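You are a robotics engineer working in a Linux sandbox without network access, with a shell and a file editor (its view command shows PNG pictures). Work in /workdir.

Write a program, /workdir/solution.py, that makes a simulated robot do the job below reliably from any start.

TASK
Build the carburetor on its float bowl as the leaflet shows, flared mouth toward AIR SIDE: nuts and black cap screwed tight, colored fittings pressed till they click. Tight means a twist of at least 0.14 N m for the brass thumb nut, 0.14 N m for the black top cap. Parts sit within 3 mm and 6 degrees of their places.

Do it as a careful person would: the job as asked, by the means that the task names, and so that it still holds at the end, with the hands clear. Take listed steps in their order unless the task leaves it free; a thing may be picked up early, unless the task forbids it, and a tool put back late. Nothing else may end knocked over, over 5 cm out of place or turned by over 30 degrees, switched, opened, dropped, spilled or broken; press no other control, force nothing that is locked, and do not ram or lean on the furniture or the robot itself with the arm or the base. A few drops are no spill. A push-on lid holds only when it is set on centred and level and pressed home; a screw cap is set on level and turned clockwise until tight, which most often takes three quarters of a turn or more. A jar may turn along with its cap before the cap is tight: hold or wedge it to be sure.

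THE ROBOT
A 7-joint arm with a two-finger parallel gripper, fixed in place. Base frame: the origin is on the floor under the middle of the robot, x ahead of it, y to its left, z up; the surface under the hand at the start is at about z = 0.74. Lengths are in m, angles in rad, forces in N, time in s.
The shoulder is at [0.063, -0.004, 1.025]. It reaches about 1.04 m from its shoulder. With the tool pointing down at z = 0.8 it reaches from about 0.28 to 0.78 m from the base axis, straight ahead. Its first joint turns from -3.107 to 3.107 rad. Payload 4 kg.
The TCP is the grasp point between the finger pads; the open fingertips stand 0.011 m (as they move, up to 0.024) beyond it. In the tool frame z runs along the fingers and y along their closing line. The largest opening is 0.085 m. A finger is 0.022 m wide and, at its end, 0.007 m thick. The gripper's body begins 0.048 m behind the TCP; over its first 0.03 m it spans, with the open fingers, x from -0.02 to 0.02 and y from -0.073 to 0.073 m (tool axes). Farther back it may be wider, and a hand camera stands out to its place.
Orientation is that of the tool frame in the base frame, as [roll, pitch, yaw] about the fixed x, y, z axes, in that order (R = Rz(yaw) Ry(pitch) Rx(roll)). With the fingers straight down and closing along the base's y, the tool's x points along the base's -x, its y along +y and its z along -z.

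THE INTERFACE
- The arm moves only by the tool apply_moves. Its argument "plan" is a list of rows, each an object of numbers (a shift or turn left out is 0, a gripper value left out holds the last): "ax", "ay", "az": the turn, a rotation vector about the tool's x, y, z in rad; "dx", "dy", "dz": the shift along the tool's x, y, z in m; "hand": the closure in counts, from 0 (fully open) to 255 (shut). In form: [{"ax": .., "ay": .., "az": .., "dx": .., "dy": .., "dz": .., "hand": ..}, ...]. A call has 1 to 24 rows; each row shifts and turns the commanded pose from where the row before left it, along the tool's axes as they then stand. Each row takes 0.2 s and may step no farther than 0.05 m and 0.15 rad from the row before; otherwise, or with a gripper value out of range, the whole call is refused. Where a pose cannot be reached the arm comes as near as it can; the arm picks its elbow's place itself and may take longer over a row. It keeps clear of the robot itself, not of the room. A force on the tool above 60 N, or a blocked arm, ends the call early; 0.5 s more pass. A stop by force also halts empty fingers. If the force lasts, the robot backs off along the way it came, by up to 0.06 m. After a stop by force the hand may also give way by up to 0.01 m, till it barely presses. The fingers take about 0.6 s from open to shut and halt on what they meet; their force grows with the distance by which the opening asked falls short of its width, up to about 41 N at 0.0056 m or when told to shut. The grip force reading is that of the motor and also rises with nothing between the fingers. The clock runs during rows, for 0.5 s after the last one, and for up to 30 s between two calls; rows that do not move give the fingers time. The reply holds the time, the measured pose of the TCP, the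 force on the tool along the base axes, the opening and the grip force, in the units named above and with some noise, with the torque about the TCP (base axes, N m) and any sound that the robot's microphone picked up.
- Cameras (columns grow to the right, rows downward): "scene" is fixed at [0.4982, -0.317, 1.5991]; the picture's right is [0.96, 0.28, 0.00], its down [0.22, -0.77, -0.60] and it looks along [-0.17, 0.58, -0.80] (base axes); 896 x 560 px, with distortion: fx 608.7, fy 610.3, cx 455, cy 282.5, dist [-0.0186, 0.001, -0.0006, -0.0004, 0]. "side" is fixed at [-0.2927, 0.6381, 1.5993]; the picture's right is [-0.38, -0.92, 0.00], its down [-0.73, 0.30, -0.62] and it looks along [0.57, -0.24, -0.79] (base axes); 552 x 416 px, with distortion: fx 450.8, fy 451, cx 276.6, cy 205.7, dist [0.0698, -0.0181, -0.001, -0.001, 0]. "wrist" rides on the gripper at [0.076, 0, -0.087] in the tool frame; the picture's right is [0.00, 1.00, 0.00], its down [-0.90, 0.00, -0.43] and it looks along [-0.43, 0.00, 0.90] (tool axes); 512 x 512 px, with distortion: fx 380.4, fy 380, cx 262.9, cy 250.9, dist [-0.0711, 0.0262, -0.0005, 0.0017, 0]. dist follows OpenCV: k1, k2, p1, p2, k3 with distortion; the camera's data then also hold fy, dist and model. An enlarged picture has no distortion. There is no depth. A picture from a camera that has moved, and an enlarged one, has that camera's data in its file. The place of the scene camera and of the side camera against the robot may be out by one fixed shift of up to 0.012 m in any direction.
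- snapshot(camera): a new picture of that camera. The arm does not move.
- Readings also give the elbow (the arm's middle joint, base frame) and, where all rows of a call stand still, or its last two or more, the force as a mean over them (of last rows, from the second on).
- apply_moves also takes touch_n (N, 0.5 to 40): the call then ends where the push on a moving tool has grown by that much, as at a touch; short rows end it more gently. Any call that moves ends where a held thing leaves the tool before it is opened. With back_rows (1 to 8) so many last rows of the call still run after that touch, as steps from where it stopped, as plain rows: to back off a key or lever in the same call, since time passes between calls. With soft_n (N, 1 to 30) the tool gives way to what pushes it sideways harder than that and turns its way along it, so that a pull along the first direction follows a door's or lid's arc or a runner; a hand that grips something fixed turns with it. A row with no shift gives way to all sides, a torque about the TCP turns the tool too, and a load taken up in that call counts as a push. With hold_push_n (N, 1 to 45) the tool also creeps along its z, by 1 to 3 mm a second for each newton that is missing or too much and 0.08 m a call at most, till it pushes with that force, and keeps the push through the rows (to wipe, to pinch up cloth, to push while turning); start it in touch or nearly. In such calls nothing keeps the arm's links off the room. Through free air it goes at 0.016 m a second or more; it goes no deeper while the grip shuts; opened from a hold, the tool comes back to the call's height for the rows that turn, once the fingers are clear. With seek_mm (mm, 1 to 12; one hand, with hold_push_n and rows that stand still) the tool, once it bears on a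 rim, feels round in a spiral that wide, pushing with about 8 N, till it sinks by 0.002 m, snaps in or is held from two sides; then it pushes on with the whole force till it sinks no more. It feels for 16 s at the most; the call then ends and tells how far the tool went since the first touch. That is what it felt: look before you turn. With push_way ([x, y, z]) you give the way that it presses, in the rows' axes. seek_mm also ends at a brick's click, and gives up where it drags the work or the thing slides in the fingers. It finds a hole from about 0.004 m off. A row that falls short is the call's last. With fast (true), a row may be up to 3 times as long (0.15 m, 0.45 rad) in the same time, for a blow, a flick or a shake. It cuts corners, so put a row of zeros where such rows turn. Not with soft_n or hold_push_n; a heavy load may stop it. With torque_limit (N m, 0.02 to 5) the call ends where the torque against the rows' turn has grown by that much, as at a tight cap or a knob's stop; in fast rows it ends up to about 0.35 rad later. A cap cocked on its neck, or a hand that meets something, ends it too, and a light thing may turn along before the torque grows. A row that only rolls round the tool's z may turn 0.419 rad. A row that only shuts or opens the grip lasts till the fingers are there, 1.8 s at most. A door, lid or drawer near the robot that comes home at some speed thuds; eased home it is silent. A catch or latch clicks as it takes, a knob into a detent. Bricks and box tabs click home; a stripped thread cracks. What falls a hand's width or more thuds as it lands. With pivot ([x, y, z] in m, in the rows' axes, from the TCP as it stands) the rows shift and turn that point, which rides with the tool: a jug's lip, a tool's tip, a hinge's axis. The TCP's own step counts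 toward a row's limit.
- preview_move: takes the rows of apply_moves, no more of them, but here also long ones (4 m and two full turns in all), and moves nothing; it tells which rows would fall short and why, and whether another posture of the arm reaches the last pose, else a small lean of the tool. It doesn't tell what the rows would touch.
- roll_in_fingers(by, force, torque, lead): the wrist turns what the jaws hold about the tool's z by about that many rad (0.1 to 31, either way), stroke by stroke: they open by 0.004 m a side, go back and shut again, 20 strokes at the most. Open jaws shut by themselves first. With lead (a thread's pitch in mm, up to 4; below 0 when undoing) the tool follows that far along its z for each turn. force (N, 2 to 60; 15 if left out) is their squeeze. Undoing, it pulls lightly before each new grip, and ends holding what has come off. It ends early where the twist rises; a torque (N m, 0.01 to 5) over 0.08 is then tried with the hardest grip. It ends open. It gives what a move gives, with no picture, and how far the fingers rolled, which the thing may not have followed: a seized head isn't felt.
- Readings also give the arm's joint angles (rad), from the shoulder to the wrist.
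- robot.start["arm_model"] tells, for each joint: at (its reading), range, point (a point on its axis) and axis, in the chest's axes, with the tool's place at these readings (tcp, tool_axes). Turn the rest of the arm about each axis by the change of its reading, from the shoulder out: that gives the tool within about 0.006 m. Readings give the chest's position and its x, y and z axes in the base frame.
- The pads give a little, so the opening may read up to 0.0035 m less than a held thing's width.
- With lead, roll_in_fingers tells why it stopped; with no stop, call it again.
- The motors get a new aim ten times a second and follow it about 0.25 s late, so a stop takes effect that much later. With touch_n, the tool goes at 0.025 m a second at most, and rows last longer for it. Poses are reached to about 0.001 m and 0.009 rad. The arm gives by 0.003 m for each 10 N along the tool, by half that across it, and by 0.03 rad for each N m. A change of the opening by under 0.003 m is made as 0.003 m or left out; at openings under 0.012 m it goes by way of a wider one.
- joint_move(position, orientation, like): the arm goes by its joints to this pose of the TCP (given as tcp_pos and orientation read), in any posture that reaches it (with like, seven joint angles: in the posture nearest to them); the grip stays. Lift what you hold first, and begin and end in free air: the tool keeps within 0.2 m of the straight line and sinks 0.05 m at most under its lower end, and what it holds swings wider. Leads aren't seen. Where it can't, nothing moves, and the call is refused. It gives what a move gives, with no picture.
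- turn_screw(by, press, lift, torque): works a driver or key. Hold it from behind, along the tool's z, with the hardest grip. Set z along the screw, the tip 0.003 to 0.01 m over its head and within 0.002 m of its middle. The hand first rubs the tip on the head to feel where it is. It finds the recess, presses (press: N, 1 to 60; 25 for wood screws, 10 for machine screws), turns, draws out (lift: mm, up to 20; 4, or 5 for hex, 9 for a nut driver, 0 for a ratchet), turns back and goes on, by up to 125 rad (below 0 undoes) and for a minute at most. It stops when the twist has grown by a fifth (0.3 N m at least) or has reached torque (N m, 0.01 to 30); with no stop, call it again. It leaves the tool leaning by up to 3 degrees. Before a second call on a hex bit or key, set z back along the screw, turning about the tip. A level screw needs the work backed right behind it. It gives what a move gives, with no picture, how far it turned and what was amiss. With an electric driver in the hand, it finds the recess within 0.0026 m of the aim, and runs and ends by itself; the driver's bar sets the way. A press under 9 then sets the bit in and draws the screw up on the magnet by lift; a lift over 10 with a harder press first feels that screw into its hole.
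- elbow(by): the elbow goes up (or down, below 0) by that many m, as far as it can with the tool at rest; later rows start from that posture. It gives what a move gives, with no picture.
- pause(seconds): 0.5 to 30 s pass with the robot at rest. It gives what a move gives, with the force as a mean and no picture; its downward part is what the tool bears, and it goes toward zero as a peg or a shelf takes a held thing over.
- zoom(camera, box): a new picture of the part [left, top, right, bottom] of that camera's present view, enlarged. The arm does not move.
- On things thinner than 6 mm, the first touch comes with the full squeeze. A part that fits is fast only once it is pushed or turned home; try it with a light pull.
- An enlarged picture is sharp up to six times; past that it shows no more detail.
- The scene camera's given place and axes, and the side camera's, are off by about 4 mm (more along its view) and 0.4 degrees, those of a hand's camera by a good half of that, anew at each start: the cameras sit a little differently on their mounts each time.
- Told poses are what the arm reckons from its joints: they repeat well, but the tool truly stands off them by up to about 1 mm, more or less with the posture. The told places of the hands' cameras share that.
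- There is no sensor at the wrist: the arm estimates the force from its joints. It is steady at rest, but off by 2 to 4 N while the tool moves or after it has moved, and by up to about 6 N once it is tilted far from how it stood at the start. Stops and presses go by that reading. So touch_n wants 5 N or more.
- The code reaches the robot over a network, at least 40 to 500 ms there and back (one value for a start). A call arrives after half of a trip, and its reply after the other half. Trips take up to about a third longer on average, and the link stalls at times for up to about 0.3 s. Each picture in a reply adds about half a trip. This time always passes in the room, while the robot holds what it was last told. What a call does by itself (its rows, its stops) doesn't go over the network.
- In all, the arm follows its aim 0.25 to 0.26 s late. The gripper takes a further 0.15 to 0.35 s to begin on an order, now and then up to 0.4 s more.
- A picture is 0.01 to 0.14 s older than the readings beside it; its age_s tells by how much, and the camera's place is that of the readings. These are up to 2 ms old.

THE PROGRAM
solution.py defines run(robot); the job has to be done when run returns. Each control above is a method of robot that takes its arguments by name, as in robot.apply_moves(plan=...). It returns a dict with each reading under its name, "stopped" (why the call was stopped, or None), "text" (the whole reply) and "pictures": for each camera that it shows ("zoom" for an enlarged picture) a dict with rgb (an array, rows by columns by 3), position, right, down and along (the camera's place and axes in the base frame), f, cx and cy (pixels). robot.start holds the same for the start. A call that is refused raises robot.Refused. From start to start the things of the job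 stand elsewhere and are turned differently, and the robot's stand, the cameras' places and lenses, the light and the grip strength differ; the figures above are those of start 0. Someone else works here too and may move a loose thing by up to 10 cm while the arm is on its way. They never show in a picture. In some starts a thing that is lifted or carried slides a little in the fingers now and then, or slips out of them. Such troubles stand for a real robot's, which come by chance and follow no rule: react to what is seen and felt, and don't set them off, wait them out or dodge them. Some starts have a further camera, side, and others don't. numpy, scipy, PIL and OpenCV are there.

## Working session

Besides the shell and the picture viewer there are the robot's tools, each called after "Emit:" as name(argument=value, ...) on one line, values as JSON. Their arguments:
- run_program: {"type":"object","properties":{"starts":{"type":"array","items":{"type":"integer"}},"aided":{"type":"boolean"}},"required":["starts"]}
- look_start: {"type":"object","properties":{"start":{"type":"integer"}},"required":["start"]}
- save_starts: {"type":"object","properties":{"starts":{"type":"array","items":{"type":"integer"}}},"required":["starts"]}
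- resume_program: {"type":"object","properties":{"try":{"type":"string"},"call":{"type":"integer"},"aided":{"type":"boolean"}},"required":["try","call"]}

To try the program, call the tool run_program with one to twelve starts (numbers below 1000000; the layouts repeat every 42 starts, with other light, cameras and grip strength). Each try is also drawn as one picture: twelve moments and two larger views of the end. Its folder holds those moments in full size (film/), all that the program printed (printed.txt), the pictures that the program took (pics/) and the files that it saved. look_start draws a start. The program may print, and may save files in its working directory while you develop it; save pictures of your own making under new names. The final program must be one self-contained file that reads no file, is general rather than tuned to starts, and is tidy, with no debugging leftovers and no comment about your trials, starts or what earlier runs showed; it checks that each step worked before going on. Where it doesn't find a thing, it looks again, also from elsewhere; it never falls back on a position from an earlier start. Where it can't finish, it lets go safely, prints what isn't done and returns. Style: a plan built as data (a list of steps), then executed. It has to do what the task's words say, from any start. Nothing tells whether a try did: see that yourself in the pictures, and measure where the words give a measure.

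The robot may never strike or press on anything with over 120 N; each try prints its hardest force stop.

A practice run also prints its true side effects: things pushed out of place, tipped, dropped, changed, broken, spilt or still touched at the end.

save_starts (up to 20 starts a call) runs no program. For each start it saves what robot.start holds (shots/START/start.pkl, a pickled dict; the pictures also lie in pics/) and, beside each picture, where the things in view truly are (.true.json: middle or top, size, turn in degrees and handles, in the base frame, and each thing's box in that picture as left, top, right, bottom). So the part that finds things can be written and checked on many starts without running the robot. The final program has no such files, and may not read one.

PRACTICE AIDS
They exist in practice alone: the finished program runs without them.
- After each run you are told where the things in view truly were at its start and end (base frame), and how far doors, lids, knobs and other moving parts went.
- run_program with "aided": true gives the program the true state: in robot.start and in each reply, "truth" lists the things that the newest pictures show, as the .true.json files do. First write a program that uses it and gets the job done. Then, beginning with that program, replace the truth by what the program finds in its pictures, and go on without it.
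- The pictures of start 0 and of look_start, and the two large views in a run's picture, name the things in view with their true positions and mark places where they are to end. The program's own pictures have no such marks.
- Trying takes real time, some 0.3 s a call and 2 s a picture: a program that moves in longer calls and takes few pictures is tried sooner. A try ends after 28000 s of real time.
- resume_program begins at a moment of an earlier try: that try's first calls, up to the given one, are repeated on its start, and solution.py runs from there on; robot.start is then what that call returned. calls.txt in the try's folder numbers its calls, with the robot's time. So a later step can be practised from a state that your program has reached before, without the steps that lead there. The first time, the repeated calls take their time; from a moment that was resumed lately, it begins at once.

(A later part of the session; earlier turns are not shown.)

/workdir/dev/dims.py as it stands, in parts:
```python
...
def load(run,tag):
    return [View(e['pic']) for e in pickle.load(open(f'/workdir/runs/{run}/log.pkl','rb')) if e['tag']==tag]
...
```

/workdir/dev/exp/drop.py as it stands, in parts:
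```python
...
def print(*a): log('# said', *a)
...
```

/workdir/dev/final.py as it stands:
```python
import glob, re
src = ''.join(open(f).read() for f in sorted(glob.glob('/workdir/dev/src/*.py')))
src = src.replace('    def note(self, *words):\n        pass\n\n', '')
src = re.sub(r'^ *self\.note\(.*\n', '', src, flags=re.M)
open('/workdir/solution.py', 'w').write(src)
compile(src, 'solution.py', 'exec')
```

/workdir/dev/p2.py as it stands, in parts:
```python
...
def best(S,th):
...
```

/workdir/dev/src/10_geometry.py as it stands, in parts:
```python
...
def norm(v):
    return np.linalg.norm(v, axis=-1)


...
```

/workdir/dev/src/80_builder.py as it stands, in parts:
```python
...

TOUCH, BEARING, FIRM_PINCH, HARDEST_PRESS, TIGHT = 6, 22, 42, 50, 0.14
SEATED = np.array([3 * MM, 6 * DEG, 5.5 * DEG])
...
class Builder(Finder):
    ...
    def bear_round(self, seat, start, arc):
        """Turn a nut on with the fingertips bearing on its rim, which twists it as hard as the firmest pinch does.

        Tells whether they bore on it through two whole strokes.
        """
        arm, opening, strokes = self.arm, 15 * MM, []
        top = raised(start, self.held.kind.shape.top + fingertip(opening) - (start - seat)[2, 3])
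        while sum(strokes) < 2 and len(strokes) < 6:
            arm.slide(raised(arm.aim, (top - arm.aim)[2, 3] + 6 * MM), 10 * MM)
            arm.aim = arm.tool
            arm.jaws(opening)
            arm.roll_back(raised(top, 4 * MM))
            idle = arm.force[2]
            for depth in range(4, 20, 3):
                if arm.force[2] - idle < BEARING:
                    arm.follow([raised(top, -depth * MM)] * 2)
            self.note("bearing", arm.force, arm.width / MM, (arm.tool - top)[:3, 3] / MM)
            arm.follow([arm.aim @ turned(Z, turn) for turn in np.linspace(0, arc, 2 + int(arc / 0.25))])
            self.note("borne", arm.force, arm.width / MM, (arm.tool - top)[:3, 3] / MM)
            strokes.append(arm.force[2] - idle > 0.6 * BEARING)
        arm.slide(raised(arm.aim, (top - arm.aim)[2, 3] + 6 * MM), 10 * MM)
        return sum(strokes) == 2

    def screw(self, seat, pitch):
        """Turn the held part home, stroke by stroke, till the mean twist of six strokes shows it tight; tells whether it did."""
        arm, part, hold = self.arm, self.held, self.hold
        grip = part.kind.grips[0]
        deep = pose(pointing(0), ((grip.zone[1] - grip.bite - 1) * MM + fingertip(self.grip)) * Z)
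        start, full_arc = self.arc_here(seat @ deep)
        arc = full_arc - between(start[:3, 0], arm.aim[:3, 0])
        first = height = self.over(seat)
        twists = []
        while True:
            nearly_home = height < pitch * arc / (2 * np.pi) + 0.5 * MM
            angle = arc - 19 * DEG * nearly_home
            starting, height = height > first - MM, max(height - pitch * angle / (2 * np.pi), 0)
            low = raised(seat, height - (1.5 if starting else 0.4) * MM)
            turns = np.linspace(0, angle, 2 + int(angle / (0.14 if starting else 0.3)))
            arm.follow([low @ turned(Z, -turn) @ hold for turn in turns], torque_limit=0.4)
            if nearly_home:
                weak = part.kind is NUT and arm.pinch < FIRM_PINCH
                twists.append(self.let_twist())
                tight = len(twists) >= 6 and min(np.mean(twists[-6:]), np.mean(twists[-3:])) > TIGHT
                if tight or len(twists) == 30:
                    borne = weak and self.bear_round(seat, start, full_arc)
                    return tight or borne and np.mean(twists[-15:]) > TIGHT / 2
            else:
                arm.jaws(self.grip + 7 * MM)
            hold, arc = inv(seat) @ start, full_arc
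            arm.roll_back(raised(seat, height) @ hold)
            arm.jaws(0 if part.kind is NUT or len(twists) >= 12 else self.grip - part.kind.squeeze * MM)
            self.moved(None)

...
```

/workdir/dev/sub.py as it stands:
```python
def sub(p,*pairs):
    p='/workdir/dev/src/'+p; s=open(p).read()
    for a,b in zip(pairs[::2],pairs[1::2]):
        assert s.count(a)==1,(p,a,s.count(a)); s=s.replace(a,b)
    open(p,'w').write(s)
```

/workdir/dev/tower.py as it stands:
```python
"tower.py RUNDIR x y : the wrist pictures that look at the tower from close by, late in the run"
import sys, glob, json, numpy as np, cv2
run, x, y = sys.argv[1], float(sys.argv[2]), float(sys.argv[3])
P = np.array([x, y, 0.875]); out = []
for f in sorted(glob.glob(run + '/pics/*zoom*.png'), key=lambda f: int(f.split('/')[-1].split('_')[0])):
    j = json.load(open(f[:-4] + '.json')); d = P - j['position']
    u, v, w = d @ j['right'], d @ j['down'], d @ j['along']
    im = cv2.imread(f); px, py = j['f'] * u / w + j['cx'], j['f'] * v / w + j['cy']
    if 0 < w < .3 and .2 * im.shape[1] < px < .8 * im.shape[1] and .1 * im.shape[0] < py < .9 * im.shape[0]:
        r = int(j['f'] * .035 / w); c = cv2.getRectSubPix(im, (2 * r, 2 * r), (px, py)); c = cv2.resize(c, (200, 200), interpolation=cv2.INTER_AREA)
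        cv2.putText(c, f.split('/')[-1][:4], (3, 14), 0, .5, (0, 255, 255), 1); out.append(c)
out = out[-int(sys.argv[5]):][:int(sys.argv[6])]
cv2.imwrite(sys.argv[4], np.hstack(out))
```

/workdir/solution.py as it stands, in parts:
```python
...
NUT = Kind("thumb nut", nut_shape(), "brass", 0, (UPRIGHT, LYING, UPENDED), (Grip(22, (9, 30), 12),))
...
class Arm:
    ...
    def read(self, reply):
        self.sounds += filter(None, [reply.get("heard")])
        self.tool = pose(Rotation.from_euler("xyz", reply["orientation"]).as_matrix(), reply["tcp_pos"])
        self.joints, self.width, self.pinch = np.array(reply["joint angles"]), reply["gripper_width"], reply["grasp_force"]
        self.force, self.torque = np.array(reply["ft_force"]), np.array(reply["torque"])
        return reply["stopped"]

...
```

```bash
cd /workdir && python3 - <<'E'
import sys; sys.path.insert(0,'dev')
from sub import sub
sub('80_builder.py','TOUCH, BEARING, FIRM_PINCH, HARDEST_PRESS, TIGHT = 6, 22, 42, 50, 0.14','TOUCH, BEARING, HARDEST_PRESS, TIGHT = 6, 22, 50, 0.14',
'''                weak = part.kind is NUT and arm.pinch < FIRM_PINCH
''','',
'borne = weak and self.bear_round','borne = part.kind is NUT and self.bear_round',
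'which twists it as hard as the firmest pinch does.','which twists it harder than a pinch can.')
E
python3 dev/final.py && cp solution.py dev/final_v6.py && rm -rf dev/src_v6 && cp -r dev/src dev/src_v6; wc solution.py; awk 'length>135' solution.py; grep -n "note\|FIRM_PINCH\|open(\|truth\|pickle" solution.py; python3 -m pyflakes solution.py 2>&1 | head; grep -n "#" solution.py | grep -v "# ---" ; python3 - <<'E'
import ast,re
s=open('/workdir/solution.py').read(); t=ast.parse(s)
names=[n.name for n in ast.walk(t) if isinstance(n,(ast.FunctionDef,ast.ClassDef))]
names+=[x.id for n in t.body if isinstance(n,ast.Assign) for tt in n.targets for x in ast.walk(tt) if isinstance(x,ast.Name)]
names+=[a.asname or a.name for n in t.body if isinstance(n,(ast.Import,ast.ImportFrom)) for a in n.names]
print('unused:',[n for n in set(names) if len(re.findall(r'\b'+n+r'\b',s))<2])
E
```

```text
  2073  13449 105527 solution.py
python3.13: No module named pyflakes
870:LEDGES = {BOWL: 18, RACK: RACK_TOP, CRADLE: 4}  # the height at which a fallen part lies on them
913:        if "mirror" in self.shape.colours and abs(T[2, 2]) < 0.5:  # lying, it mirrors the room instead of the table
1128:FLIGHTS = ((0.1, 1), (0.16, 1), (0.16, 0.45), (0.22, 1), (0.22, 0.45), (0.36, 1), (0.36, 0.45))  # height and farthest reach
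1148:        flat = without and without.kind is GASKET  # to take it off the table, the fingertips have to touch that
1302:        direct = [] if thing.kind is SLIDE and thing.pose[2, 2] < 0.9 else [seat]  # its ends are best told apart when it stands
1659:            shows_hole = thing.kind is FLOAT and abs(T[2, 2]) > 0.9  # on its side, a float has the same outline
1673:        if kind is SLIDE and abs(T[2, 2]) < 0.5:  # lying, it mirrors edges that draw the fit off its outline
unused: []
```

Emit:
run_program(starts=[244,245,246,247,248,249,250,251,252,253,254,255])

```text
start 244: the program ran to its end; ended at 1811 s after 1049 calls; force stops 0; side effects: none; picture: runs/071_start244/film.png
truly, at the start (base frame, m): black float middle [0.225, 0.649, 0.752], turned 117.0 degrees; black float middle [0.305, 0.474, 0.752], turned -131.0 degrees; green bowl gasket middle [0.141, 0.608, 0.755], turned -45.0 degrees; carburetor body middle [0.371, 0.594, 0.779], turned 27.0 degrees; throttle slide middle [0.58, 0.175, 0.769], turned -36.0 degrees; brass jet needle middle [0.623, 0.368, 0.778], turned -45.0 degrees; slide spring middle [0.429, 0.416, 0.752], turned 26.0 degrees; brass thumb nut middle [0.285, 0.393, 0.751], turned 86.0 degrees; brass thumb nut middle [0.116, 0.531, 0.751], turned 114.0 degrees; black top cap middle [0.457, 0.236, 0.758], turned -124.0 degrees; red cable boot middle [0.549, 0.349, 0.748], turned -64.0 degrees; blue choke plunger middle [0.687, 0.042, 0.748], turned -100.0 degrees; yellow vent cap middle [0.707, 0.283, 0.773], turned -45.0 degrees; white fuel inlet middle [0.75, 0.24, 0.779], turned -45.0 degrees
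truly, at the end (base frame, m): black float middle [0.494, 0.496, 0.776], turned 134.0 degrees; black float middle [0.517, 0.473, 0.776], turned 134.0 degrees; green bowl gasket middle [0.506, 0.485, 0.793], turned -45.0 degrees; carburetor body middle [0.504, 0.483, 0.834], turned -45.0 degrees; throttle slide middle [0.505, 0.485, 0.836], turned 2.0 degrees; brass jet needle middle [0.505, 0.484, 0.838], turned 36.0 degrees; slide spring middle [0.506, 0.484, 0.872], turned -6.0 degrees; brass thumb nut middle [0.551, 0.439, 0.815], turned -72.0 degrees; brass thumb nut middle [0.46, 0.53, 0.815], turned -95.0 degrees; black top cap middle [0.506, 0.484, 0.882], turned 43.0 degrees; red cable boot middle [0.506, 0.484, 0.903], turned -56.0 degrees; blue choke plunger middle [0.531, 0.51, 0.859], turned -10.0 degrees; yellow vent cap middle [0.479, 0.458, 0.859], turned -15.0 degrees; white fuel inlet middle [0.511, 0.451, 0.848], turned 29.0 degrees
Done: first float on its pin
Done: second float on its pin
Done: gasket over the studs
Done: body over the studs
Done: first thumb nut
Done: second thumb nut
Done: white inlet in the side boss
blue choke in the rear boss: the blue choke plunger went beside its hole
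Done: blue choke in the rear boss
Done: yellow vent in the front boss
Done: slide in the tower
Done: needle in the slide
Done: spring in the slide
Done: black cap on the tower
Done: red boot on the cap

start 245: the program ran to its end; ended at 2177 s after 987 calls; force stops 0; side effects: none; picture: runs/071_start245/film.png
truly, at the start (base frame, m): black float middle [0.591, 0.376, 0.752], turned 43.0 degrees; black float middle [0.212, 0.38, 0.752], turned 117.0 degrees; green bowl gasket middle [0.141, 0.467, 0.755], turned -45.0 degrees; carburetor body middle [0.396, 0.459, 0.779], turned 65.0 degrees; throttle slide middle [0.479, 0.024, 0.769], turned -94.0 degrees; brass jet needle middle [0.623, 0.227, 0.778], turned -45.0 degrees; slide spring middle [0.528, 0.143, 0.752], turned -136.0 degrees; brass thumb nut middle [0.276, 0.605, 0.751], turned 44.0 degrees; brass thumb nut middle [0.305, 0.525, 0.751], turned 118.0 degrees; black top cap middle [0.624, -0.052, 0.758], turned -30.0 degrees; red cable boot middle [0.639, 0.322, 0.748], turned 72.0 degrees; blue choke plunger middle [0.613, 0.052, 0.748], turned 144.0 degrees; yellow vent cap middle [0.707, 0.142, 0.773], turned -45.0 degrees; white fuel inlet middle [0.75, 0.099, 0.779], turned -45.0 degrees
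truly, at the end (base frame, m): black float middle [0.494, 0.355, 0.776], turned -45.0 degrees; black float middle [0.517, 0.332, 0.776], turned 136.0 degrees; green bowl gasket middle [0.506, 0.343, 0.793], turned 135.0 degrees; carburetor body middle [0.504, 0.342, 0.834], turned -45.0 degrees; throttle slide middle [0.506, 0.343, 0.836], turned -53.0 degrees; brass jet needle middle [0.506, 0.344, 0.838], turned -1.0 degrees; slide spring middle [0.506, 0.344, 0.872], turned -106.0 degrees; brass thumb nut middle [0.46, 0.388, 0.815], turned -85.0 degrees; brass thumb nut middle [0.551, 0.298, 0.815], turned -90.0 degrees; black top cap middle [0.506, 0.344, 0.882], turned 154.0 degrees; red cable boot middle [0.506, 0.344, 0.903], turned 135.0 degrees; blue choke plunger middle [0.531, 0.369, 0.859], turned -128.0 degrees; yellow vent cap middle [0.479, 0.317, 0.859], turned -30.0 degrees; white fuel inlet middle [0.511, 0.31, 0.848], turned 44.0 degrees
Done: first float on its pin
Done: second float on its pin
Done: gasket over the studs
Done: body over the studs
Done: first thumb nut
Done: second thumb nut
Done: white inlet in the side boss
Done: blue choke in the rear boss
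Done: yellow vent in the front boss
Done: slide in the tower
Done: needle in the slide
Done: spring in the slide
Done: black cap on the tower
Done: red boot on the cap

start 246: the program ran to its end; ended at 2070 s after 1121 calls; force stops 0; side effects: none; picture: runs/071_start246/film.png
truly, at the start (base frame, m): black float middle [0.278, 0.37, 0.752], turned -112.0 degrees; black float middle [0.441, 0.288, 0.752], turned -143.0 degrees; green bowl gasket middle [0.212, 0.467, 0.755], turned -45.0 degrees; carburetor body middle [0.409, 0.469, 0.779], turned 81.0 degrees; throttle slide middle [0.621, 0.014, 0.769], turned 174.0 degrees; brass jet needle middle [0.694, 0.227, 0.778], turned -45.0 degrees; slide spring middle [0.568, 0.197, 0.752], turned -61.0 degrees; brass thumb nut middle [0.098, 0.469, 0.751], turned -92.0 degrees; brass thumb nut middle [0.169, 0.591, 0.751], turned -3.0 degrees; black top cap middle [0.362, 0.253, 0.758], turned -140.0 degrees; red cable boot middle [0.372, 0.317, 0.748], turned 138.0 degrees; blue choke plunger middle [0.703, 0.276, 0.748], turned 6.0 degrees; yellow vent cap middle [0.778, 0.142, 0.773], turned -45.0 degrees; white fuel inlet middle [0.82, 0.099, 0.779], turned -45.0 degrees
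truly, at the end (base frame, m): black float middle [0.588, 0.331, 0.776], turned -45.0 degrees; black float middle [0.564, 0.355, 0.776], turned 136.0 degrees; green bowl gasket middle [0.576, 0.343, 0.793], turned 135.0 degrees; carburetor body middle [0.575, 0.342, 0.834], turned -45.0 degrees; throttle slide middle [0.577, 0.343, 0.836], turned -164.0 degrees; brass jet needle middle [0.577, 0.344, 0.838], turned -52.0 degrees; slide spring middle [0.577, 0.343, 0.872], turned -48.0 degrees; brass thumb nut middle [0.621, 0.298, 0.815], turned -99.0 degrees; brass thumb nut middle [0.531, 0.388, 0.815], turned -56.0 degrees; black top cap middle [0.577, 0.343, 0.882], turned -3.0 degrees; red cable boot middle [0.577, 0.343, 0.903], turned 138.0 degrees; blue choke plunger middle [0.602, 0.369, 0.859], turned -70.0 degrees; yellow vent cap middle [0.55, 0.316, 0.859], turned -30.0 degrees; white fuel inlet middle [0.583, 0.309, 0.848], turned 45.0 degrees
Done: first float on its pin
Done: second float on its pin
Done: gasket over the studs
Done: body over the studs
first thumb nut: the thumb nut slipped out of the fingers
Done: first thumb nut
Done: second thumb nut
Done: white inlet in the side boss
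Done: blue choke in the rear boss
Done: yellow vent in the front boss
Done: slide in the tower
Done: needle in the slide
Done: spring in the slide
Done: black cap on the tower
Done: red boot on the cap

start 247: the program ran to its end; ended at 1858 s after 1022 calls; force stops 0; side effects: none; picture: runs/071_start247/film.png
truly, at the start (base frame, m): black float middle [0.24, 0.754, 0.752], turned -139.0 degrees; black float middle [0.37, 0.685, 0.752], turned -15.0 degrees; green bowl gasket middle [0.141, 0.537, 0.755], turned -45.0 degrees; carburetor body middle [0.394, 0.528, 0.779], turned -84.0 degrees; throttle slide middle [0.859, 0.103, 0.769], turned 20.0 degrees; brass jet needle middle [0.623, 0.298, 0.778], turned -45.0 degrees; slide spring middle [0.561, 0.231, 0.752], turned 142.0 degrees; brass thumb nut middle [0.048, 0.541, 0.751], turned 53.0 degrees; brass thumb nut middle [0.224, 0.35, 0.751], turned 178.0 degrees; black top cap middle [0.64, 0.194, 0.758], turned 47.0 degrees; red cable boot middle [0.74, 0.072, 0.748], turned 15.0 degrees; blue choke plunger middle [0.478, 0.262, 0.748], turned -100.0 degrees; yellow vent cap middle [0.707, 0.212, 0.773], turned -45.0 degrees; white fuel inlet middle [0.75, 0.17, 0.779], turned -45.0 degrees
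truly, at the end (base frame, m): black float middle [0.494, 0.425, 0.776], turned 137.0 degrees; black float middle [0.516, 0.403, 0.776], turned -45.0 degrees; green bowl gasket middle [0.505, 0.414, 0.793], turned 135.0 degrees; carburetor body middle [0.504, 0.412, 0.834], turned -45.0 degrees; throttle slide middle [0.506, 0.413, 0.836], turned 79.0 degrees; slide spring middle [0.506, 0.414, 0.872], turned 158.0 degrees; brass thumb nut middle [0.46, 0.459, 0.815], turned -92.0 degrees; brass thumb nut middle [0.551, 0.369, 0.815], turned -90.0 degrees; black top cap middle [0.506, 0.413, 0.881], turned 150.0 degrees; red cable boot middle [0.506, 0.413, 0.903], turned -79.0 degrees; blue choke plunger middle [0.531, 0.439, 0.859], turned -11.0 degrees; yellow vent cap middle [0.479, 0.387, 0.859], turned -15.0 degrees; white fuel inlet middle [0.511, 0.379, 0.848], turned 44.0 degrees
Done: first float on its pin
Done: second float on its pin
Done: gasket over the studs
Done: body over the studs
Done: first thumb nut
Done: second thumb nut
Done: white inlet in the side boss
Done: blue choke in the rear boss
Done: yellow vent in the front boss
Done: slide in the tower
Done: needle in the slide
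Done: spring in the slide
Done: black cap on the tower
Done: red boot on the cap

start 248: the program ran to its end; ended at 2250 s after 1292 calls; force stops 0; side effects: none; picture: runs/071_start248/film.png
truly, at the start (base frame, m): black float middle [0.422, 0.313, 0.752], turned -165.0 degrees; black float middle [0.278, 0.395, 0.752], turned 64.0 degrees; green bowl gasket middle [0.212, 0.537, 0.755], turned -45.0 degrees; carburetor body middle [0.394, 0.629, 0.779], turned 126.0 degrees; throttle slide middle [0.728, 0.178, 0.769], turned -156.0 degrees; brass jet needle middle [0.694, 0.298, 0.778], turned -45.0 degrees; slide spring middle [0.654, 0.34, 0.752], turned -113.0 degrees; brass thumb nut middle [0.214, 0.417, 0.751], turned 64.0 degrees; brass thumb nut middle [0.46, 0.48, 0.751], turned -113.0 degrees; black top cap middle [0.6, 0.217, 0.758], turned -122.0 degrees; red cable boot middle [0.67, 0.12, 0.748], turned -73.0 degrees; blue choke plunger middle [0.863, 0.163, 0.748], turned -148.0 degrees; yellow vent cap middle [0.778, 0.212, 0.773], turned -45.0 degrees; white fuel inlet middle [0.82, 0.17, 0.779], turned -45.0 degrees
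truly, at the end (base frame, m): black float middle [0.564, 0.425, 0.776], turned 136.0 degrees; black float middle [0.587, 0.402, 0.776], turned 135.0 degrees; green bowl gasket middle [0.577, 0.414, 0.793], turned 135.0 degrees; carburetor body middle [0.575, 0.413, 0.834], turned -45.0 degrees; throttle slide middle [0.576, 0.414, 0.836], turned -137.0 degrees; brass jet needle middle [0.576, 0.414, 0.838], turned -12.0 degrees; slide spring middle [0.576, 0.414, 0.872], turned -54.0 degrees; brass thumb nut middle [0.621, 0.369, 0.815], turned 105.0 degrees; brass thumb nut middle [0.531, 0.459, 0.815], turned -98.0 degrees; black top cap middle [0.576, 0.414, 0.882], turned 52.0 degrees; red cable boot middle [0.576, 0.414, 0.903], turned -64.0 degrees; blue choke plunger middle [0.602, 0.44, 0.859], turned -85.0 degrees; yellow vent cap middle [0.549, 0.387, 0.859], turned -16.0 degrees; white fuel inlet middle [0.582, 0.38, 0.848], turned 29.0 degrees
Done: first float on its pin
Done: second float on its pin
Done: gasket over the studs
body over the studs: the carburetor body is no longer at its place
Done: body over the studs
Done: first thumb nut
Done: second thumb nut
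Done: white inlet in the side boss
Done: blue choke in the rear boss
Done: yellow vent in the front boss
Done: slide in the tower
Done: needle in the slide
Done: spring in the slide
Done: black cap on the tower
Done: red boot on the cap

start 249: the program ran to its end; ended at 2161 s after 1258 calls; force stops 0; side effects: none; picture: runs/071_start249/film.png
truly, at the start (base frame, m): black float middle [0.422, 0.616, 0.752], turned 78.0 degrees; black float middle [0.419, 0.238, 0.752], turned 100.0 degrees; green bowl gasket middle [0.177, 0.502, 0.755], turned -45.0 degrees; carburetor body middle [0.35, 0.373, 0.779], turned 93.0 degrees; throttle slide middle [0.644, 0.306, 0.769], turned -171.0 degrees; brass jet needle middle [0.659, 0.262, 0.778], turned -45.0 degrees; slide spring middle [0.588, 0.245, 0.752], turned 66.0 degrees; brass thumb nut middle [0.276, 0.639, 0.751], turned -61.0 degrees; brass thumb nut middle [0.366, 0.556, 0.751], turned 1.0 degrees; black top cap middle [0.686, 0.089, 0.758], turned 116.0 degrees; red cable boot middle [0.213, 0.339, 0.748], turned -5.0 degrees; blue choke plunger middle [0.689, -0.038, 0.748], turned -39.0 degrees; yellow vent cap middle [0.742, 0.177, 0.773], turned -45.0 degrees; white fuel inlet middle [0.785, 0.134, 0.779], turned -45.0 degrees
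truly, at the end (base frame, m): black float middle [0.529, 0.39, 0.776], turned 135.0 degrees; black float middle [0.552, 0.367, 0.776], turned 135.0 degrees; green bowl gasket middle [0.541, 0.379, 0.793], turned 135.0 degrees; carburetor body middle [0.54, 0.377, 0.834], turned -45.0 degrees; throttle slide middle [0.541, 0.379, 0.836], turned -153.0 degrees; brass jet needle middle [0.542, 0.379, 0.838], turned 23.0 degrees; slide spring middle [0.541, 0.379, 0.872], turned 81.0 degrees; brass thumb nut middle [0.586, 0.333, 0.815], turned -55.0 degrees; brass thumb nut middle [0.496, 0.424, 0.815], turned -89.0 degrees; black top cap middle [0.541, 0.378, 0.881], turned -168.0 degrees; red cable boot middle [0.541, 0.378, 0.903], turned 173.0 degrees; blue choke plunger middle [0.567, 0.404, 0.859], turned -110.0 degrees; yellow vent cap middle [0.515, 0.351, 0.859], turned -15.0 degrees; white fuel inlet middle [0.547, 0.344, 0.848], turned 44.0 degrees
Done: first float on its pin
Done: second float on its pin
Done: gasket over the studs
Done: body over the studs
Done: first thumb nut
Done: second thumb nut
Done: white inlet in the side boss
Done: blue choke in the rear boss
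Done: yellow vent in the front boss
Done: slide in the tower
Done: needle in the slide
Done: spring in the slide
Done: black cap on the tower
Done: red boot on the cap

start 250: the program ran to its end; ended at 1788 s after 1018 calls; force stops 0; side effects: none; picture: runs/071_start250/film.png
truly, at the start (base frame, m): black float middle [0.32, 0.443, 0.752], turned -162.0 degrees; black float middle [0.468, 0.293, 0.752], turned -58.0 degrees; green bowl gasket middle [0.141, 0.608, 0.755], turned -45.0 degrees; carburetor body middle [0.326, 0.632, 0.779], turned -16.0 degrees; throttle slide middle [0.546, 0.339, 0.769], turned -101.0 degrees; brass jet needle middle [0.623, 0.368, 0.778], turned -45.0 degrees; slide spring middle [0.426, 0.438, 0.752], turned 20.0 degrees; brass thumb nut middle [0.159, 0.728, 0.751], turned -155.0 degrees; brass thumb nut middle [0.199, 0.845, 0.751], turned 26.0 degrees; black top cap middle [0.691, 0.182, 0.758], turned -19.0 degrees; red cable boot middle [0.363, 0.303, 0.748], turned -143.0 degrees; blue choke plunger middle [0.369, 0.37, 0.748], turned -148.0 degrees; yellow vent cap middle [0.707, 0.283, 0.773], turned -45.0 degrees; white fuel inlet middle [0.749, 0.241, 0.779], turned -45.0 degrees
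truly, at the end (base frame, m): green bowl gasket middle [0.505, 0.484, 0.793], turned -45.0 degrees; carburetor body middle [0.504, 0.484, 0.834], turned -45.0 degrees; slide spring middle [0.505, 0.485, 0.872], turned 6.0 degrees; brass thumb nut middle [0.46, 0.53, 0.815], turned -93.0 degrees; brass thumb nut middle [0.551, 0.439, 0.815], turned -80.0 degrees; black top cap middle [0.505, 0.485, 0.882], turned 164.0 degrees; red cable boot middle [0.505, 0.485, 0.903], turned -65.0 degrees; blue choke plunger middle [0.531, 0.511, 0.859], turned -66.0 degrees; yellow vent cap middle [0.478, 0.458, 0.859], turned -15.0 degrees; white fuel inlet middle [0.511, 0.451, 0.848], turned 29.0 degrees
Done: first float on its pin
Done: second float on its pin
Done: gasket over the studs
Done: body over the studs
Done: first thumb nut
Done: second thumb nut
Done: white inlet in the side boss
Done: blue choke in the rear boss
Done: yellow vent in the front boss
Done: slide in the tower
Done: needle in the slide
Done: spring in the slide
Done: black cap on the tower
Done: red boot on the cap

start 251: the program ran to its end; ended at 2087 s after 1049 calls; force stops 0; side effects: none; picture: runs/071_start251/film.png
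truly, at the start (base frame, m): black float middle [0.464, 0.191, 0.752], turned 37.0 degrees; black float middle [0.271, 0.345, 0.752], turned 177.0 degrees; green bowl gasket middle [0.177, 0.502, 0.755], turned -45.0 degrees; carburetor body middle [0.396, 0.541, 0.779], turned -39.0 degrees; throttle slide middle [0.553, 0.112, 0.769], turned -13.0 degrees; brass jet needle middle [0.659, 0.262, 0.778], turned -45.0 degrees; slide spring middle [0.604, 0.253, 0.752], turned 0.0 degrees; brass thumb nut middle [0.306, 0.508, 0.751], turned 128.0 degrees; brass thumb nut middle [0.194, 0.653, 0.751], turned 123.0 degrees; black top cap middle [0.733, 0.268, 0.758], turned 177.0 degrees; red cable boot middle [0.339, 0.242, 0.748], turned -19.0 degrees; blue choke plunger middle [0.441, 0.242, 0.748], turned -143.0 degrees; yellow vent cap middle [0.742, 0.177, 0.773], turned -45.0 degrees; white fuel inlet middle [0.785, 0.135, 0.779], turned -45.0 degrees
truly, at the end (base frame, m): black float middle [0.529, 0.39, 0.776], turned 136.0 degrees; black float middle [0.552, 0.366, 0.776], turned 138.0 degrees; green bowl gasket middle [0.541, 0.378, 0.793], turned 135.0 degrees; carburetor body middle [0.539, 0.378, 0.834], turned -45.0 degrees; throttle slide middle [0.541, 0.379, 0.836], turned 12.0 degrees; brass jet needle middle [0.54, 0.379, 0.838], turned 28.0 degrees; slide spring middle [0.541, 0.379, 0.872], turned 12.0 degrees; brass thumb nut middle [0.496, 0.424, 0.815], turned -89.0 degrees; brass thumb nut middle [0.586, 0.333, 0.815], turned -85.0 degrees; black top cap middle [0.54, 0.379, 0.882], turned -9.0 degrees; red cable boot middle [0.54, 0.379, 0.903], turned -52.0 degrees; blue choke plunger middle [0.566, 0.404, 0.859], turned -101.0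 degrees; yellow vent cap middle [0.513, 0.352, 0.859], turned -31.0 degrees; white fuel inlet middle [0.546, 0.345, 0.848], turned 29.0 degrees
Done: first float on its pin
Done: second float on its pin
Done: gasket over the studs
Done: body over the studs
Done: first thumb nut
Done: second thumb nut
Done: white inlet in the side boss
Done: blue choke in the rear boss
Done: yellow vent in the front boss
Done: slide in the tower
Done: needle in the slide
Done: spring in the slide
Done: black cap on the tower
Done: red boot on the cap

start 252: the program ran to its end; ended at 2115 s after 1037 calls; force stops 0; side effects: none; picture: runs/071_start252/film.png
truly, at the start (base frame, m): black float middle [0.199, 0.536, 0.752], turned -26.0 degrees; black float middle [0.05, 0.708, 0.752], turned -46.0 degrees; green bowl gasket middle [0.071, 0.537, 0.755], turned -45.0 degrees; carburetor body middle [0.216, 0.371, 0.779], turned -81.0 degrees; throttle slide middle [0.566, 0.161, 0.769], turned 58.0 degrees; brass jet needle middle [0.553, 0.298, 0.778], turned -45.0 degrees; slide spring middle [0.381, 0.256, 0.752], turned 115.0 degrees; brass thumb nut middle [0.269, 0.567, 0.751], turned 107.0 degrees; brass thumb nut middle [0.181, 0.668, 0.751], turned -107.0 degrees; black top cap middle [0.617, 0.038, 0.758], turned -176.0 degrees; red cable boot middle [0.482, 0.135, 0.748], turned -155.0 degrees; blue choke plunger middle [0.341, 0.217, 0.748], turned -100.0 degrees; yellow vent cap middle [0.636, 0.212, 0.773], turned -45.0 degrees; white fuel inlet middle [0.679, 0.17, 0.779], turned -45.0 degrees
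truly, at the end (base frame, m): black float middle [0.423, 0.426, 0.776], turned -46.0 degrees; black float middle [0.447, 0.402, 0.776], turned -45.0 degrees; green bowl gasket middle [0.435, 0.413, 0.793], turned -45.0 degrees; carburetor body middle [0.434, 0.412, 0.834], turned -45.0 degrees; throttle slide middle [0.435, 0.413, 0.836], turned 87.0 degrees; brass jet needle middle [0.435, 0.413, 0.838], turned -38.0 degrees; slide spring middle [0.435, 0.413, 0.872], turned 115.0 degrees; brass thumb nut middle [0.48, 0.368, 0.815], turned -84.0 degrees; brass thumb nut middle [0.39, 0.459, 0.815], turned -117.0 degrees; black top cap middle [0.435, 0.413, 0.882], turned 21.0 degrees; red cable boot middle [0.435, 0.413, 0.903], turned -45.0 degrees; blue choke plunger middle [0.461, 0.439, 0.859], turned -110.0 degrees; yellow vent cap middle [0.409, 0.387, 0.859], turned -15.0 degrees; white fuel inlet middle [0.441, 0.38, 0.848], turned 44.0 degrees
Done: first float on its pin
Done: second float on its pin
Done: gasket over the studs
Done: body over the studs
Done: first thumb nut
Done: second thumb nut
Done: white inlet in the side boss
Done: blue choke in the rear boss
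Done: yellow vent in the front boss
Done: slide in the tower
Done: needle in the slide
Done: spring in the slide
Done: black cap on the tower
Done: red boot on the cap

start 253: the program ran to its end; ended at 2015 s after 1104 calls; force stops 0; side effects: none; picture: runs/071_start253/film.png
truly, at the start (base frame, m): black float middle [0.403, 0.534, 0.752], turned 122.0 degrees; black float middle [0.379, 0.111, 0.752], turned -113.0 degrees; green bowl gasket middle [0.144, 0.462, 0.755], turned -43.0 degrees; carburetor body middle [0.285, 0.379, 0.779], turned 57.0 degrees; throttle slide middle [0.495, 0.029, 0.769], turned 47.0 degrees; brass jet needle middle [0.623, 0.227, 0.778], turned -45.0 degrees; slide spring middle [0.415, 0.354, 0.752], turned -129.0 degrees; brass thumb nut middle [0.258, 0.241, 0.751], turned -161.0 degrees; brass thumb nut middle [0.352, 0.484, 0.751], turned -21.0 degrees; black top cap middle [0.395, 0.246, 0.758], turned -68.0 degrees; red cable boot middle [0.468, 0.114, 0.748], turned -150.0 degrees; blue choke plunger middle [0.633, 0.34, 0.748], turned 76.0 degrees; yellow vent cap middle [0.707, 0.142, 0.773], turned -45.0 degrees; white fuel inlet middle [0.75, 0.099, 0.779], turned -45.0 degrees
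truly, at the end (base frame, m): black float middle [0.494, 0.354, 0.776], turned 137.0 degrees; black float middle [0.518, 0.331, 0.776], turned -45.0 degrees; green bowl gasket middle [0.506, 0.343, 0.793], turned 135.0 degrees; carburetor body middle [0.504, 0.341, 0.834], turned -45.0 degrees; throttle slide middle [0.505, 0.343, 0.836], turned 94.0 degrees; slide spring middle [0.505, 0.343, 0.872], turned -114.0 degrees; brass thumb nut middle [0.46, 0.388, 0.815], turned 85.0 degrees; brass thumb nut middle [0.551, 0.298, 0.815], turned -86.0 degrees; black top cap middle [0.505, 0.343, 0.882], turned 105.0 degrees; red cable boot middle [0.505, 0.343, 0.903], turned -57.0 degrees; blue choke plunger middle [0.531, 0.368, 0.859], turned -38.0 degrees; yellow vent cap middle [0.478, 0.316, 0.859], turned 0.0 degrees; white fuel inlet middle [0.511, 0.309, 0.848], turned 59.0 degrees
Done: first float on its pin
Done: second float on its pin
Done: gasket over the studs
Done: body over the studs
Done: first thumb nut
Done: second thumb nut
Done: white inlet in the side boss
Done: blue choke in the rear boss
Done: yellow vent in the front boss
Done: slide in the tower
Done: needle in the slide
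Done: spring in the slide
Done: black cap on the tower
Done: red boot on the cap

start 254: the program ran to its end; ended at 2188 s after 1098 calls; force stops 0; side effects: none; picture: runs/071_start254/film.png
truly, at the start (base frame, m): black float middle [0.255, 0.58, 0.752], turned -64.0 degrees; black float middle [-0.049, 0.537, 0.752], turned 90.0 degrees; green bowl gasket middle [0.034, 0.576, 0.755], turned -40.0 degrees; carburetor body middle [0.343, 0.276, 0.779], turned -169.0 degrees; throttle slide middle [0.637, 0.314, 0.769], turned -27.0 degrees; brass jet needle middle [0.517, 0.333, 0.778], turned -45.0 degrees; slide spring middle [0.765, 0.163, 0.752], turned -107.0 degrees; brass thumb nut middle [0.316, 0.434, 0.751], turned 79.0 degrees; brass thumb nut middle [0.329, 0.566, 0.751], turned -121.0 degrees; black top cap middle [0.499, 0.127, 0.758], turned -31.0 degrees; red cable boot middle [0.479, 0.576, 0.748], turned -150.0 degrees; blue choke plunger middle [0.484, 0.247, 0.748], turned -11.0 degrees; yellow vent cap middle [0.601, 0.247, 0.773], turned -45.0 degrees; white fuel inlet middle [0.643, 0.205, 0.779], turned -45.0 degrees
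truly, at the end (base frame, m): black float middle [0.388, 0.461, 0.776], turned -46.0 degrees; black float middle [0.411, 0.437, 0.776], turned -44.0 degrees; green bowl gasket middle [0.4, 0.449, 0.793], turned -45.0 degrees; carburetor body middle [0.398, 0.448, 0.834], turned -45.0 degrees; throttle slide middle [0.4, 0.45, 0.836], turned 51.0 degrees; slide spring middle [0.4, 0.45, 0.872], turned -63.0 degrees; brass thumb nut middle [0.354, 0.494, 0.815], turned -103.0 degrees; brass thumb nut middle [0.445, 0.404, 0.815], turned 124.0 degrees; black top cap middle [0.4, 0.45, 0.882], turned 152.0 degrees; red cable boot middle [0.4, 0.45, 0.903], turned 161.0 degrees; blue choke plunger middle [0.425, 0.475, 0.859], turned -147.0 degrees; yellow vent cap middle [0.373, 0.423, 0.859], turned 30.0 degrees; white fuel inlet middle [0.405, 0.416, 0.848], turned 30.0 degrees
Done: first float on its pin
Done: second float on its pin
Done: gasket over the studs
Done: body over the studs
Done: first thumb nut
second thumb nut: the thumb nut slipped out of the fingers
Done: second thumb nut
Done: white inlet in the side boss
Done: blue choke in the rear boss
Done: yellow vent in the front boss
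Done: slide in the tower
Done: needle in the slide
Done: spring in the slide
Done: black cap on the tower
Done: red boot on the cap

start 255: the program ran to its end; ended at 1962 s after 1007 calls; force stops 0; side effects: none; picture: runs/071_start255/film.png
truly, at the start (base frame, m): black float middle [0.511, 0.31, 0.752], turned 14.0 degrees; black float middle [0.283, 0.446, 0.752], turned -1.0 degrees; green bowl gasket middle [0.141, 0.608, 0.755], turned -45.0 degrees; carburetor body middle [0.413, 0.589, 0.779], turned 90.0 degrees; throttle slide middle [0.505, 0.162, 0.769], turned 14.0 degrees; brass jet needle middle [0.623, 0.368, 0.778], turned -45.0 degrees; slide spring middle [0.535, 0.228, 0.752], turned 21.0 degrees; brass thumb nut middle [0.353, 0.47, 0.751], turned -141.0 degrees; brass thumb nut middle [0.261, 0.69, 0.751], turned 52.0 degrees; black top cap middle [0.412, 0.316, 0.758], turned -10.0 degrees; red cable boot middle [0.466, 0.276, 0.748], turned -69.0 degrees; blue choke plunger middle [0.815, 0.203, 0.748], turned -155.0 degrees; yellow vent cap middle [0.707, 0.283, 0.773], turned -45.0 degrees; white fuel inlet middle [0.75, 0.24, 0.779], turned -45.0 degrees
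truly, at the end (base frame, m): black float middle [0.495, 0.496, 0.776], turned -48.0 degrees; black float middle [0.517, 0.472, 0.776], turned -45.0 degrees; green bowl gasket middle [0.506, 0.485, 0.793], turned -45.0 degrees; carburetor body middle [0.504, 0.483, 0.834], turned -45.0 degrees; throttle slide middle [0.505, 0.484, 0.836], turned 44.0 degrees; brass jet needle middle [0.505, 0.484, 0.838], turned -21.0 degrees; slide spring middle [0.506, 0.484, 0.872], turned 36.0 degrees; brass thumb nut middle [0.46, 0.53, 0.815], turned -60.0 degrees; brass thumb nut middle [0.551, 0.439, 0.815], turned 91.0 degrees; black top cap middle [0.506, 0.484, 0.882], turned 137.0 degrees; red cable boot middle [0.506, 0.484, 0.903], turned -57.0 degrees; blue choke plunger middle [0.531, 0.51, 0.859], turned -78.0 degrees; yellow vent cap middle [0.479, 0.458, 0.859], turned -45.0 degrees; white fuel inlet middle [0.512, 0.451, 0.848], turned 30.0 degrees
Done: first float on its pin
Done: second float on its pin
Done: gasket over the studs
Done: body over the studs
Done: first thumb nut
Done: second thumb nut
Done: white inlet in the side boss
Done: blue choke in the rear boss
Done: yellow vent in the front boss
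Done: slide in the tower
Done: needle in the slide
Done: spring in the slide
Done: black cap on the tower
Done: red boot on the cap
```

```bash
cd /workdir && python3 dev/tower.py runs/071_start247 0.506 0.414 dev/t247.png 16 7 && python3 dev/tower.py runs/071_start250 0.505 0.485 dev/t250.png 16 7 && python3 dev/tower.py runs/071_start253 0.505 0.343 dev/t253.png 16 7 && python3 dev/tower.py runs/071_start254 0.400 0.450 dev/t254.png 16 7 && python3 - <<'E'
import cv2,numpy as np
cv2.imwrite('/workdir/dev/a.png',np.vstack([cv2.imread('/workdir/dev/t%d.png'%s) for s in (247,250,253,254)]))
E
cat dev/at.py; ls runs/071_start250/film
```

```text
"at.py RUNDIR x y z out [from] [n] [radius]: crops of the program's pictures round a point"
import sys, glob, json, numpy as np, cv2
run, P, dst = sys.argv[1], np.array(sys.argv[2:5], float), sys.argv[5]
first, n, rad = int(sys.argv[6]), int(sys.argv[7]), float(sys.argv[8]); out = []
for f in sorted(glob.glob(run + '/pics/*.png'), key=lambda f: int(f.split('/')[-1].split('_')[0])):
    if int(f.split('/')[-1].split('_')[0]) < first or 'zoom' not in f: continue
    j = json.load(open(f[:-4] + '.json')); d = P - j['position']
    u, v, w = d @ j['right'], d @ j['down'], d @ j['along']
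    im = cv2.imread(f); px, py = j['f'] * u / w + j['cx'], j['f'] * v / w + j['cy']
    if 0 < w and .03 * im.shape[1] < px < .97 * im.shape[1] and .03 * im.shape[0] < py < .97 * im.shape[0]:
        r = int(j['f'] * rad / w); c = cv2.getRectSubPix(im, (2 * r, 2 * r), (px, py)); c = cv2.resize(c, (260, 260), interpolation=cv2.INTER_AREA)
        cv2.putText(c, f.split('/')[-1][:4] + ' %.2f' % w, (3, 14), 0, .5, (0, 255, 255), 1); out.append(c)
print(len(out)); out = out[:n]
out += [0 * out[0]] * (-len(out) % 5)
cv2.imwrite(dst, np.vstack([np.hstack(out[k:k + 5]) for k in range(0, len(out), 5)]))
00_0s.png
01_35s.png
02_104s.png
03_211s.png
04_296s.png
05_430s.png
06_598s.png
07_824s.png
08_1070s.png
09_1323s.png
10_1547s.png
11_1788s.png
```

View /workdir/dev/a.png

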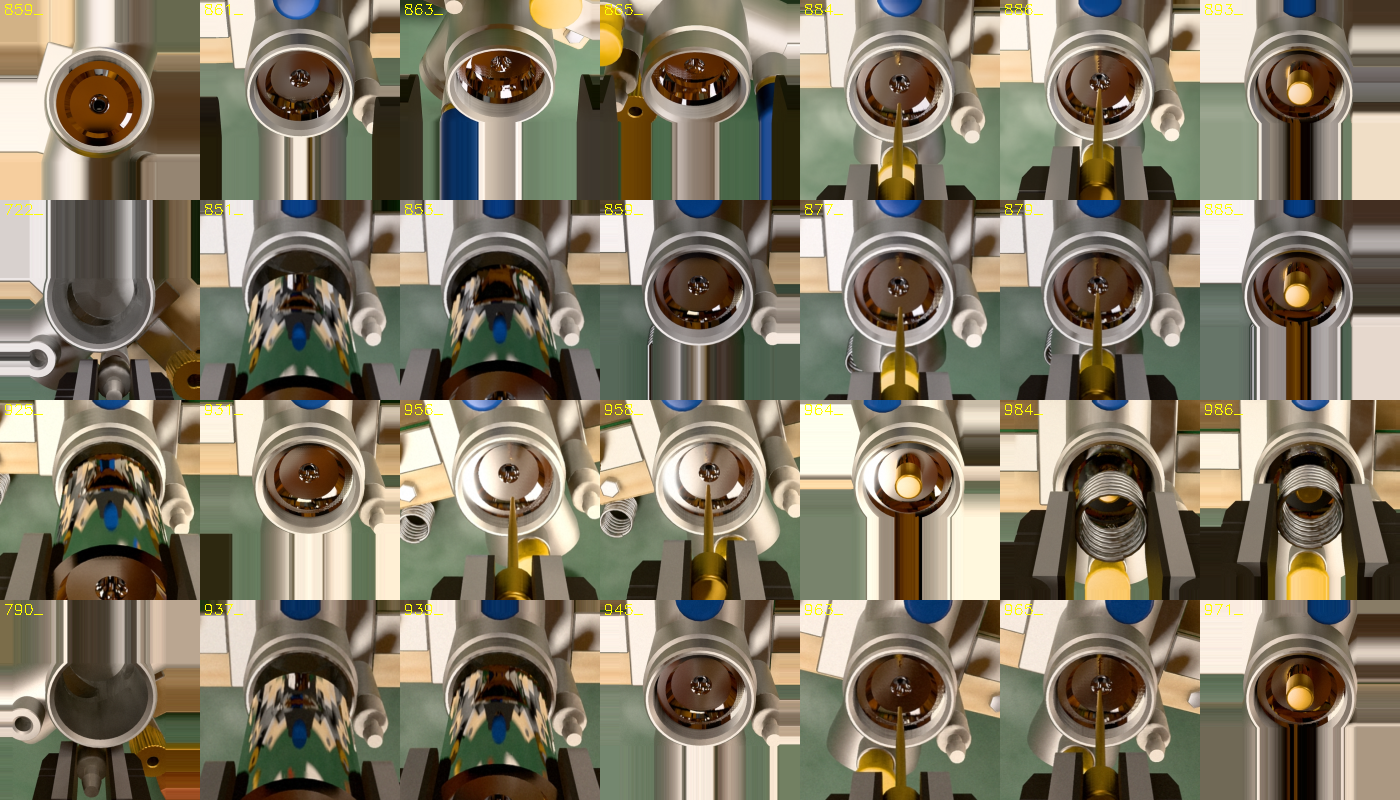

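View /workdir/runs/071_start250/film.png

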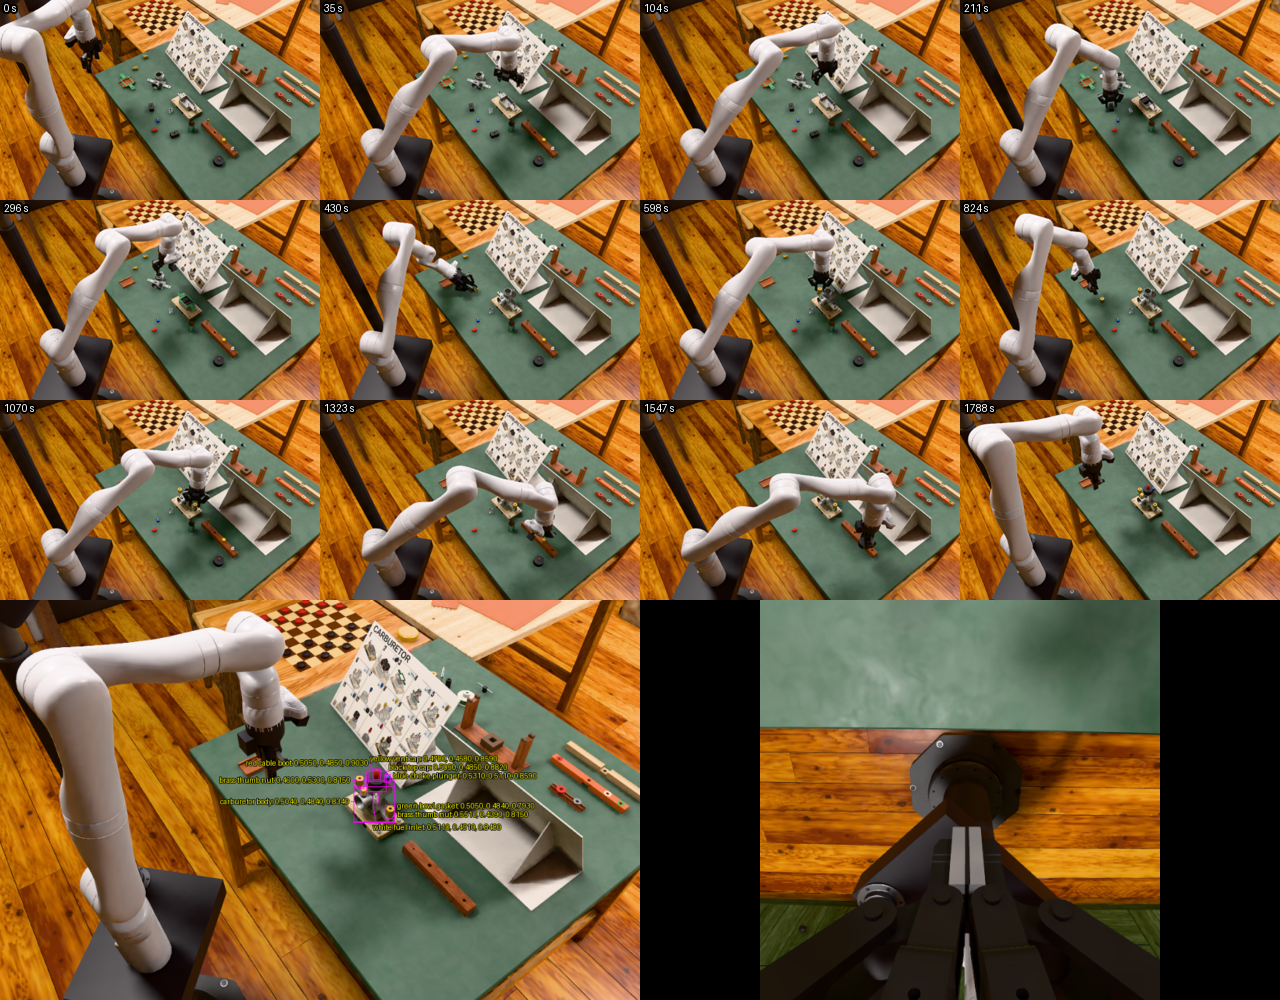

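```bash
cd /workdir && python3 - <<'E'
import glob,json,numpy as np,cv2
C={244:(.506,.484),245:(.506,.344),246:(.577,.343),247:(.506,.414),248:(.576,.414),249:(.541,.379),250:(.505,.485),251:(.541,.379),252:(.435,.413),253:(.505,.343),254:(.4,.45),255:(.506,.484)}
tiles=[]
for s,(x,y) in C.items():
    u=np.array([-.707,-.707,0]); P=np.array([x,y,.752])+.045*u; best=None
    for f in glob.glob('runs/071_start%d/pics/*zoom*.png'%s):
        n=int(f.split('/')[-1].split('_')[0])
        if n>60: continue
        j=json.load(open(f[:-4]+'.json')); d=P-j['position']; w=d@j['along']
        px,py=j['f']*(d@j['right'])/w+j['cx'],j['f']*(d@j['down'])/w+j['cy']
        face=-(d@u)/np.linalg.norm(d)
        if 40<px<2*j['cx']+2000 and w>0 and (best is None or face>best[0]):
            im=cv2.imread(f)
            if 20<px<im.shape[1]-20 and 20<py<im.shape[0]-20: best=(face,im,px,py,j['f']*.06/w)
    _,im,px,py,r=best
    c=cv2.resize(cv2.getRectSubPix(im,(int(2*r),int(2*r)),(px,py)),(220,220),interpolation=cv2.INTER_AREA)
    cv2.putText(c,str(s),(3,14),0,.5,(0,255,255),1); tiles.append(c)
cv2.imwrite('dev/a.png',np.vstack([np.hstack(tiles[:6]),np.hstack(tiles[6:])]))
E
python3 dev/at.py runs/071_start250 0.505 0.485 0.788 dev/b.png 100 10 0.05; grep -n "" runs/071_start244/calls.txt | wc -l; python3 dev/at.py runs/071_start244 0.531 0.510 0.857 dev/c.png 690 15 0.03
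```

```text
31
1047
9
```

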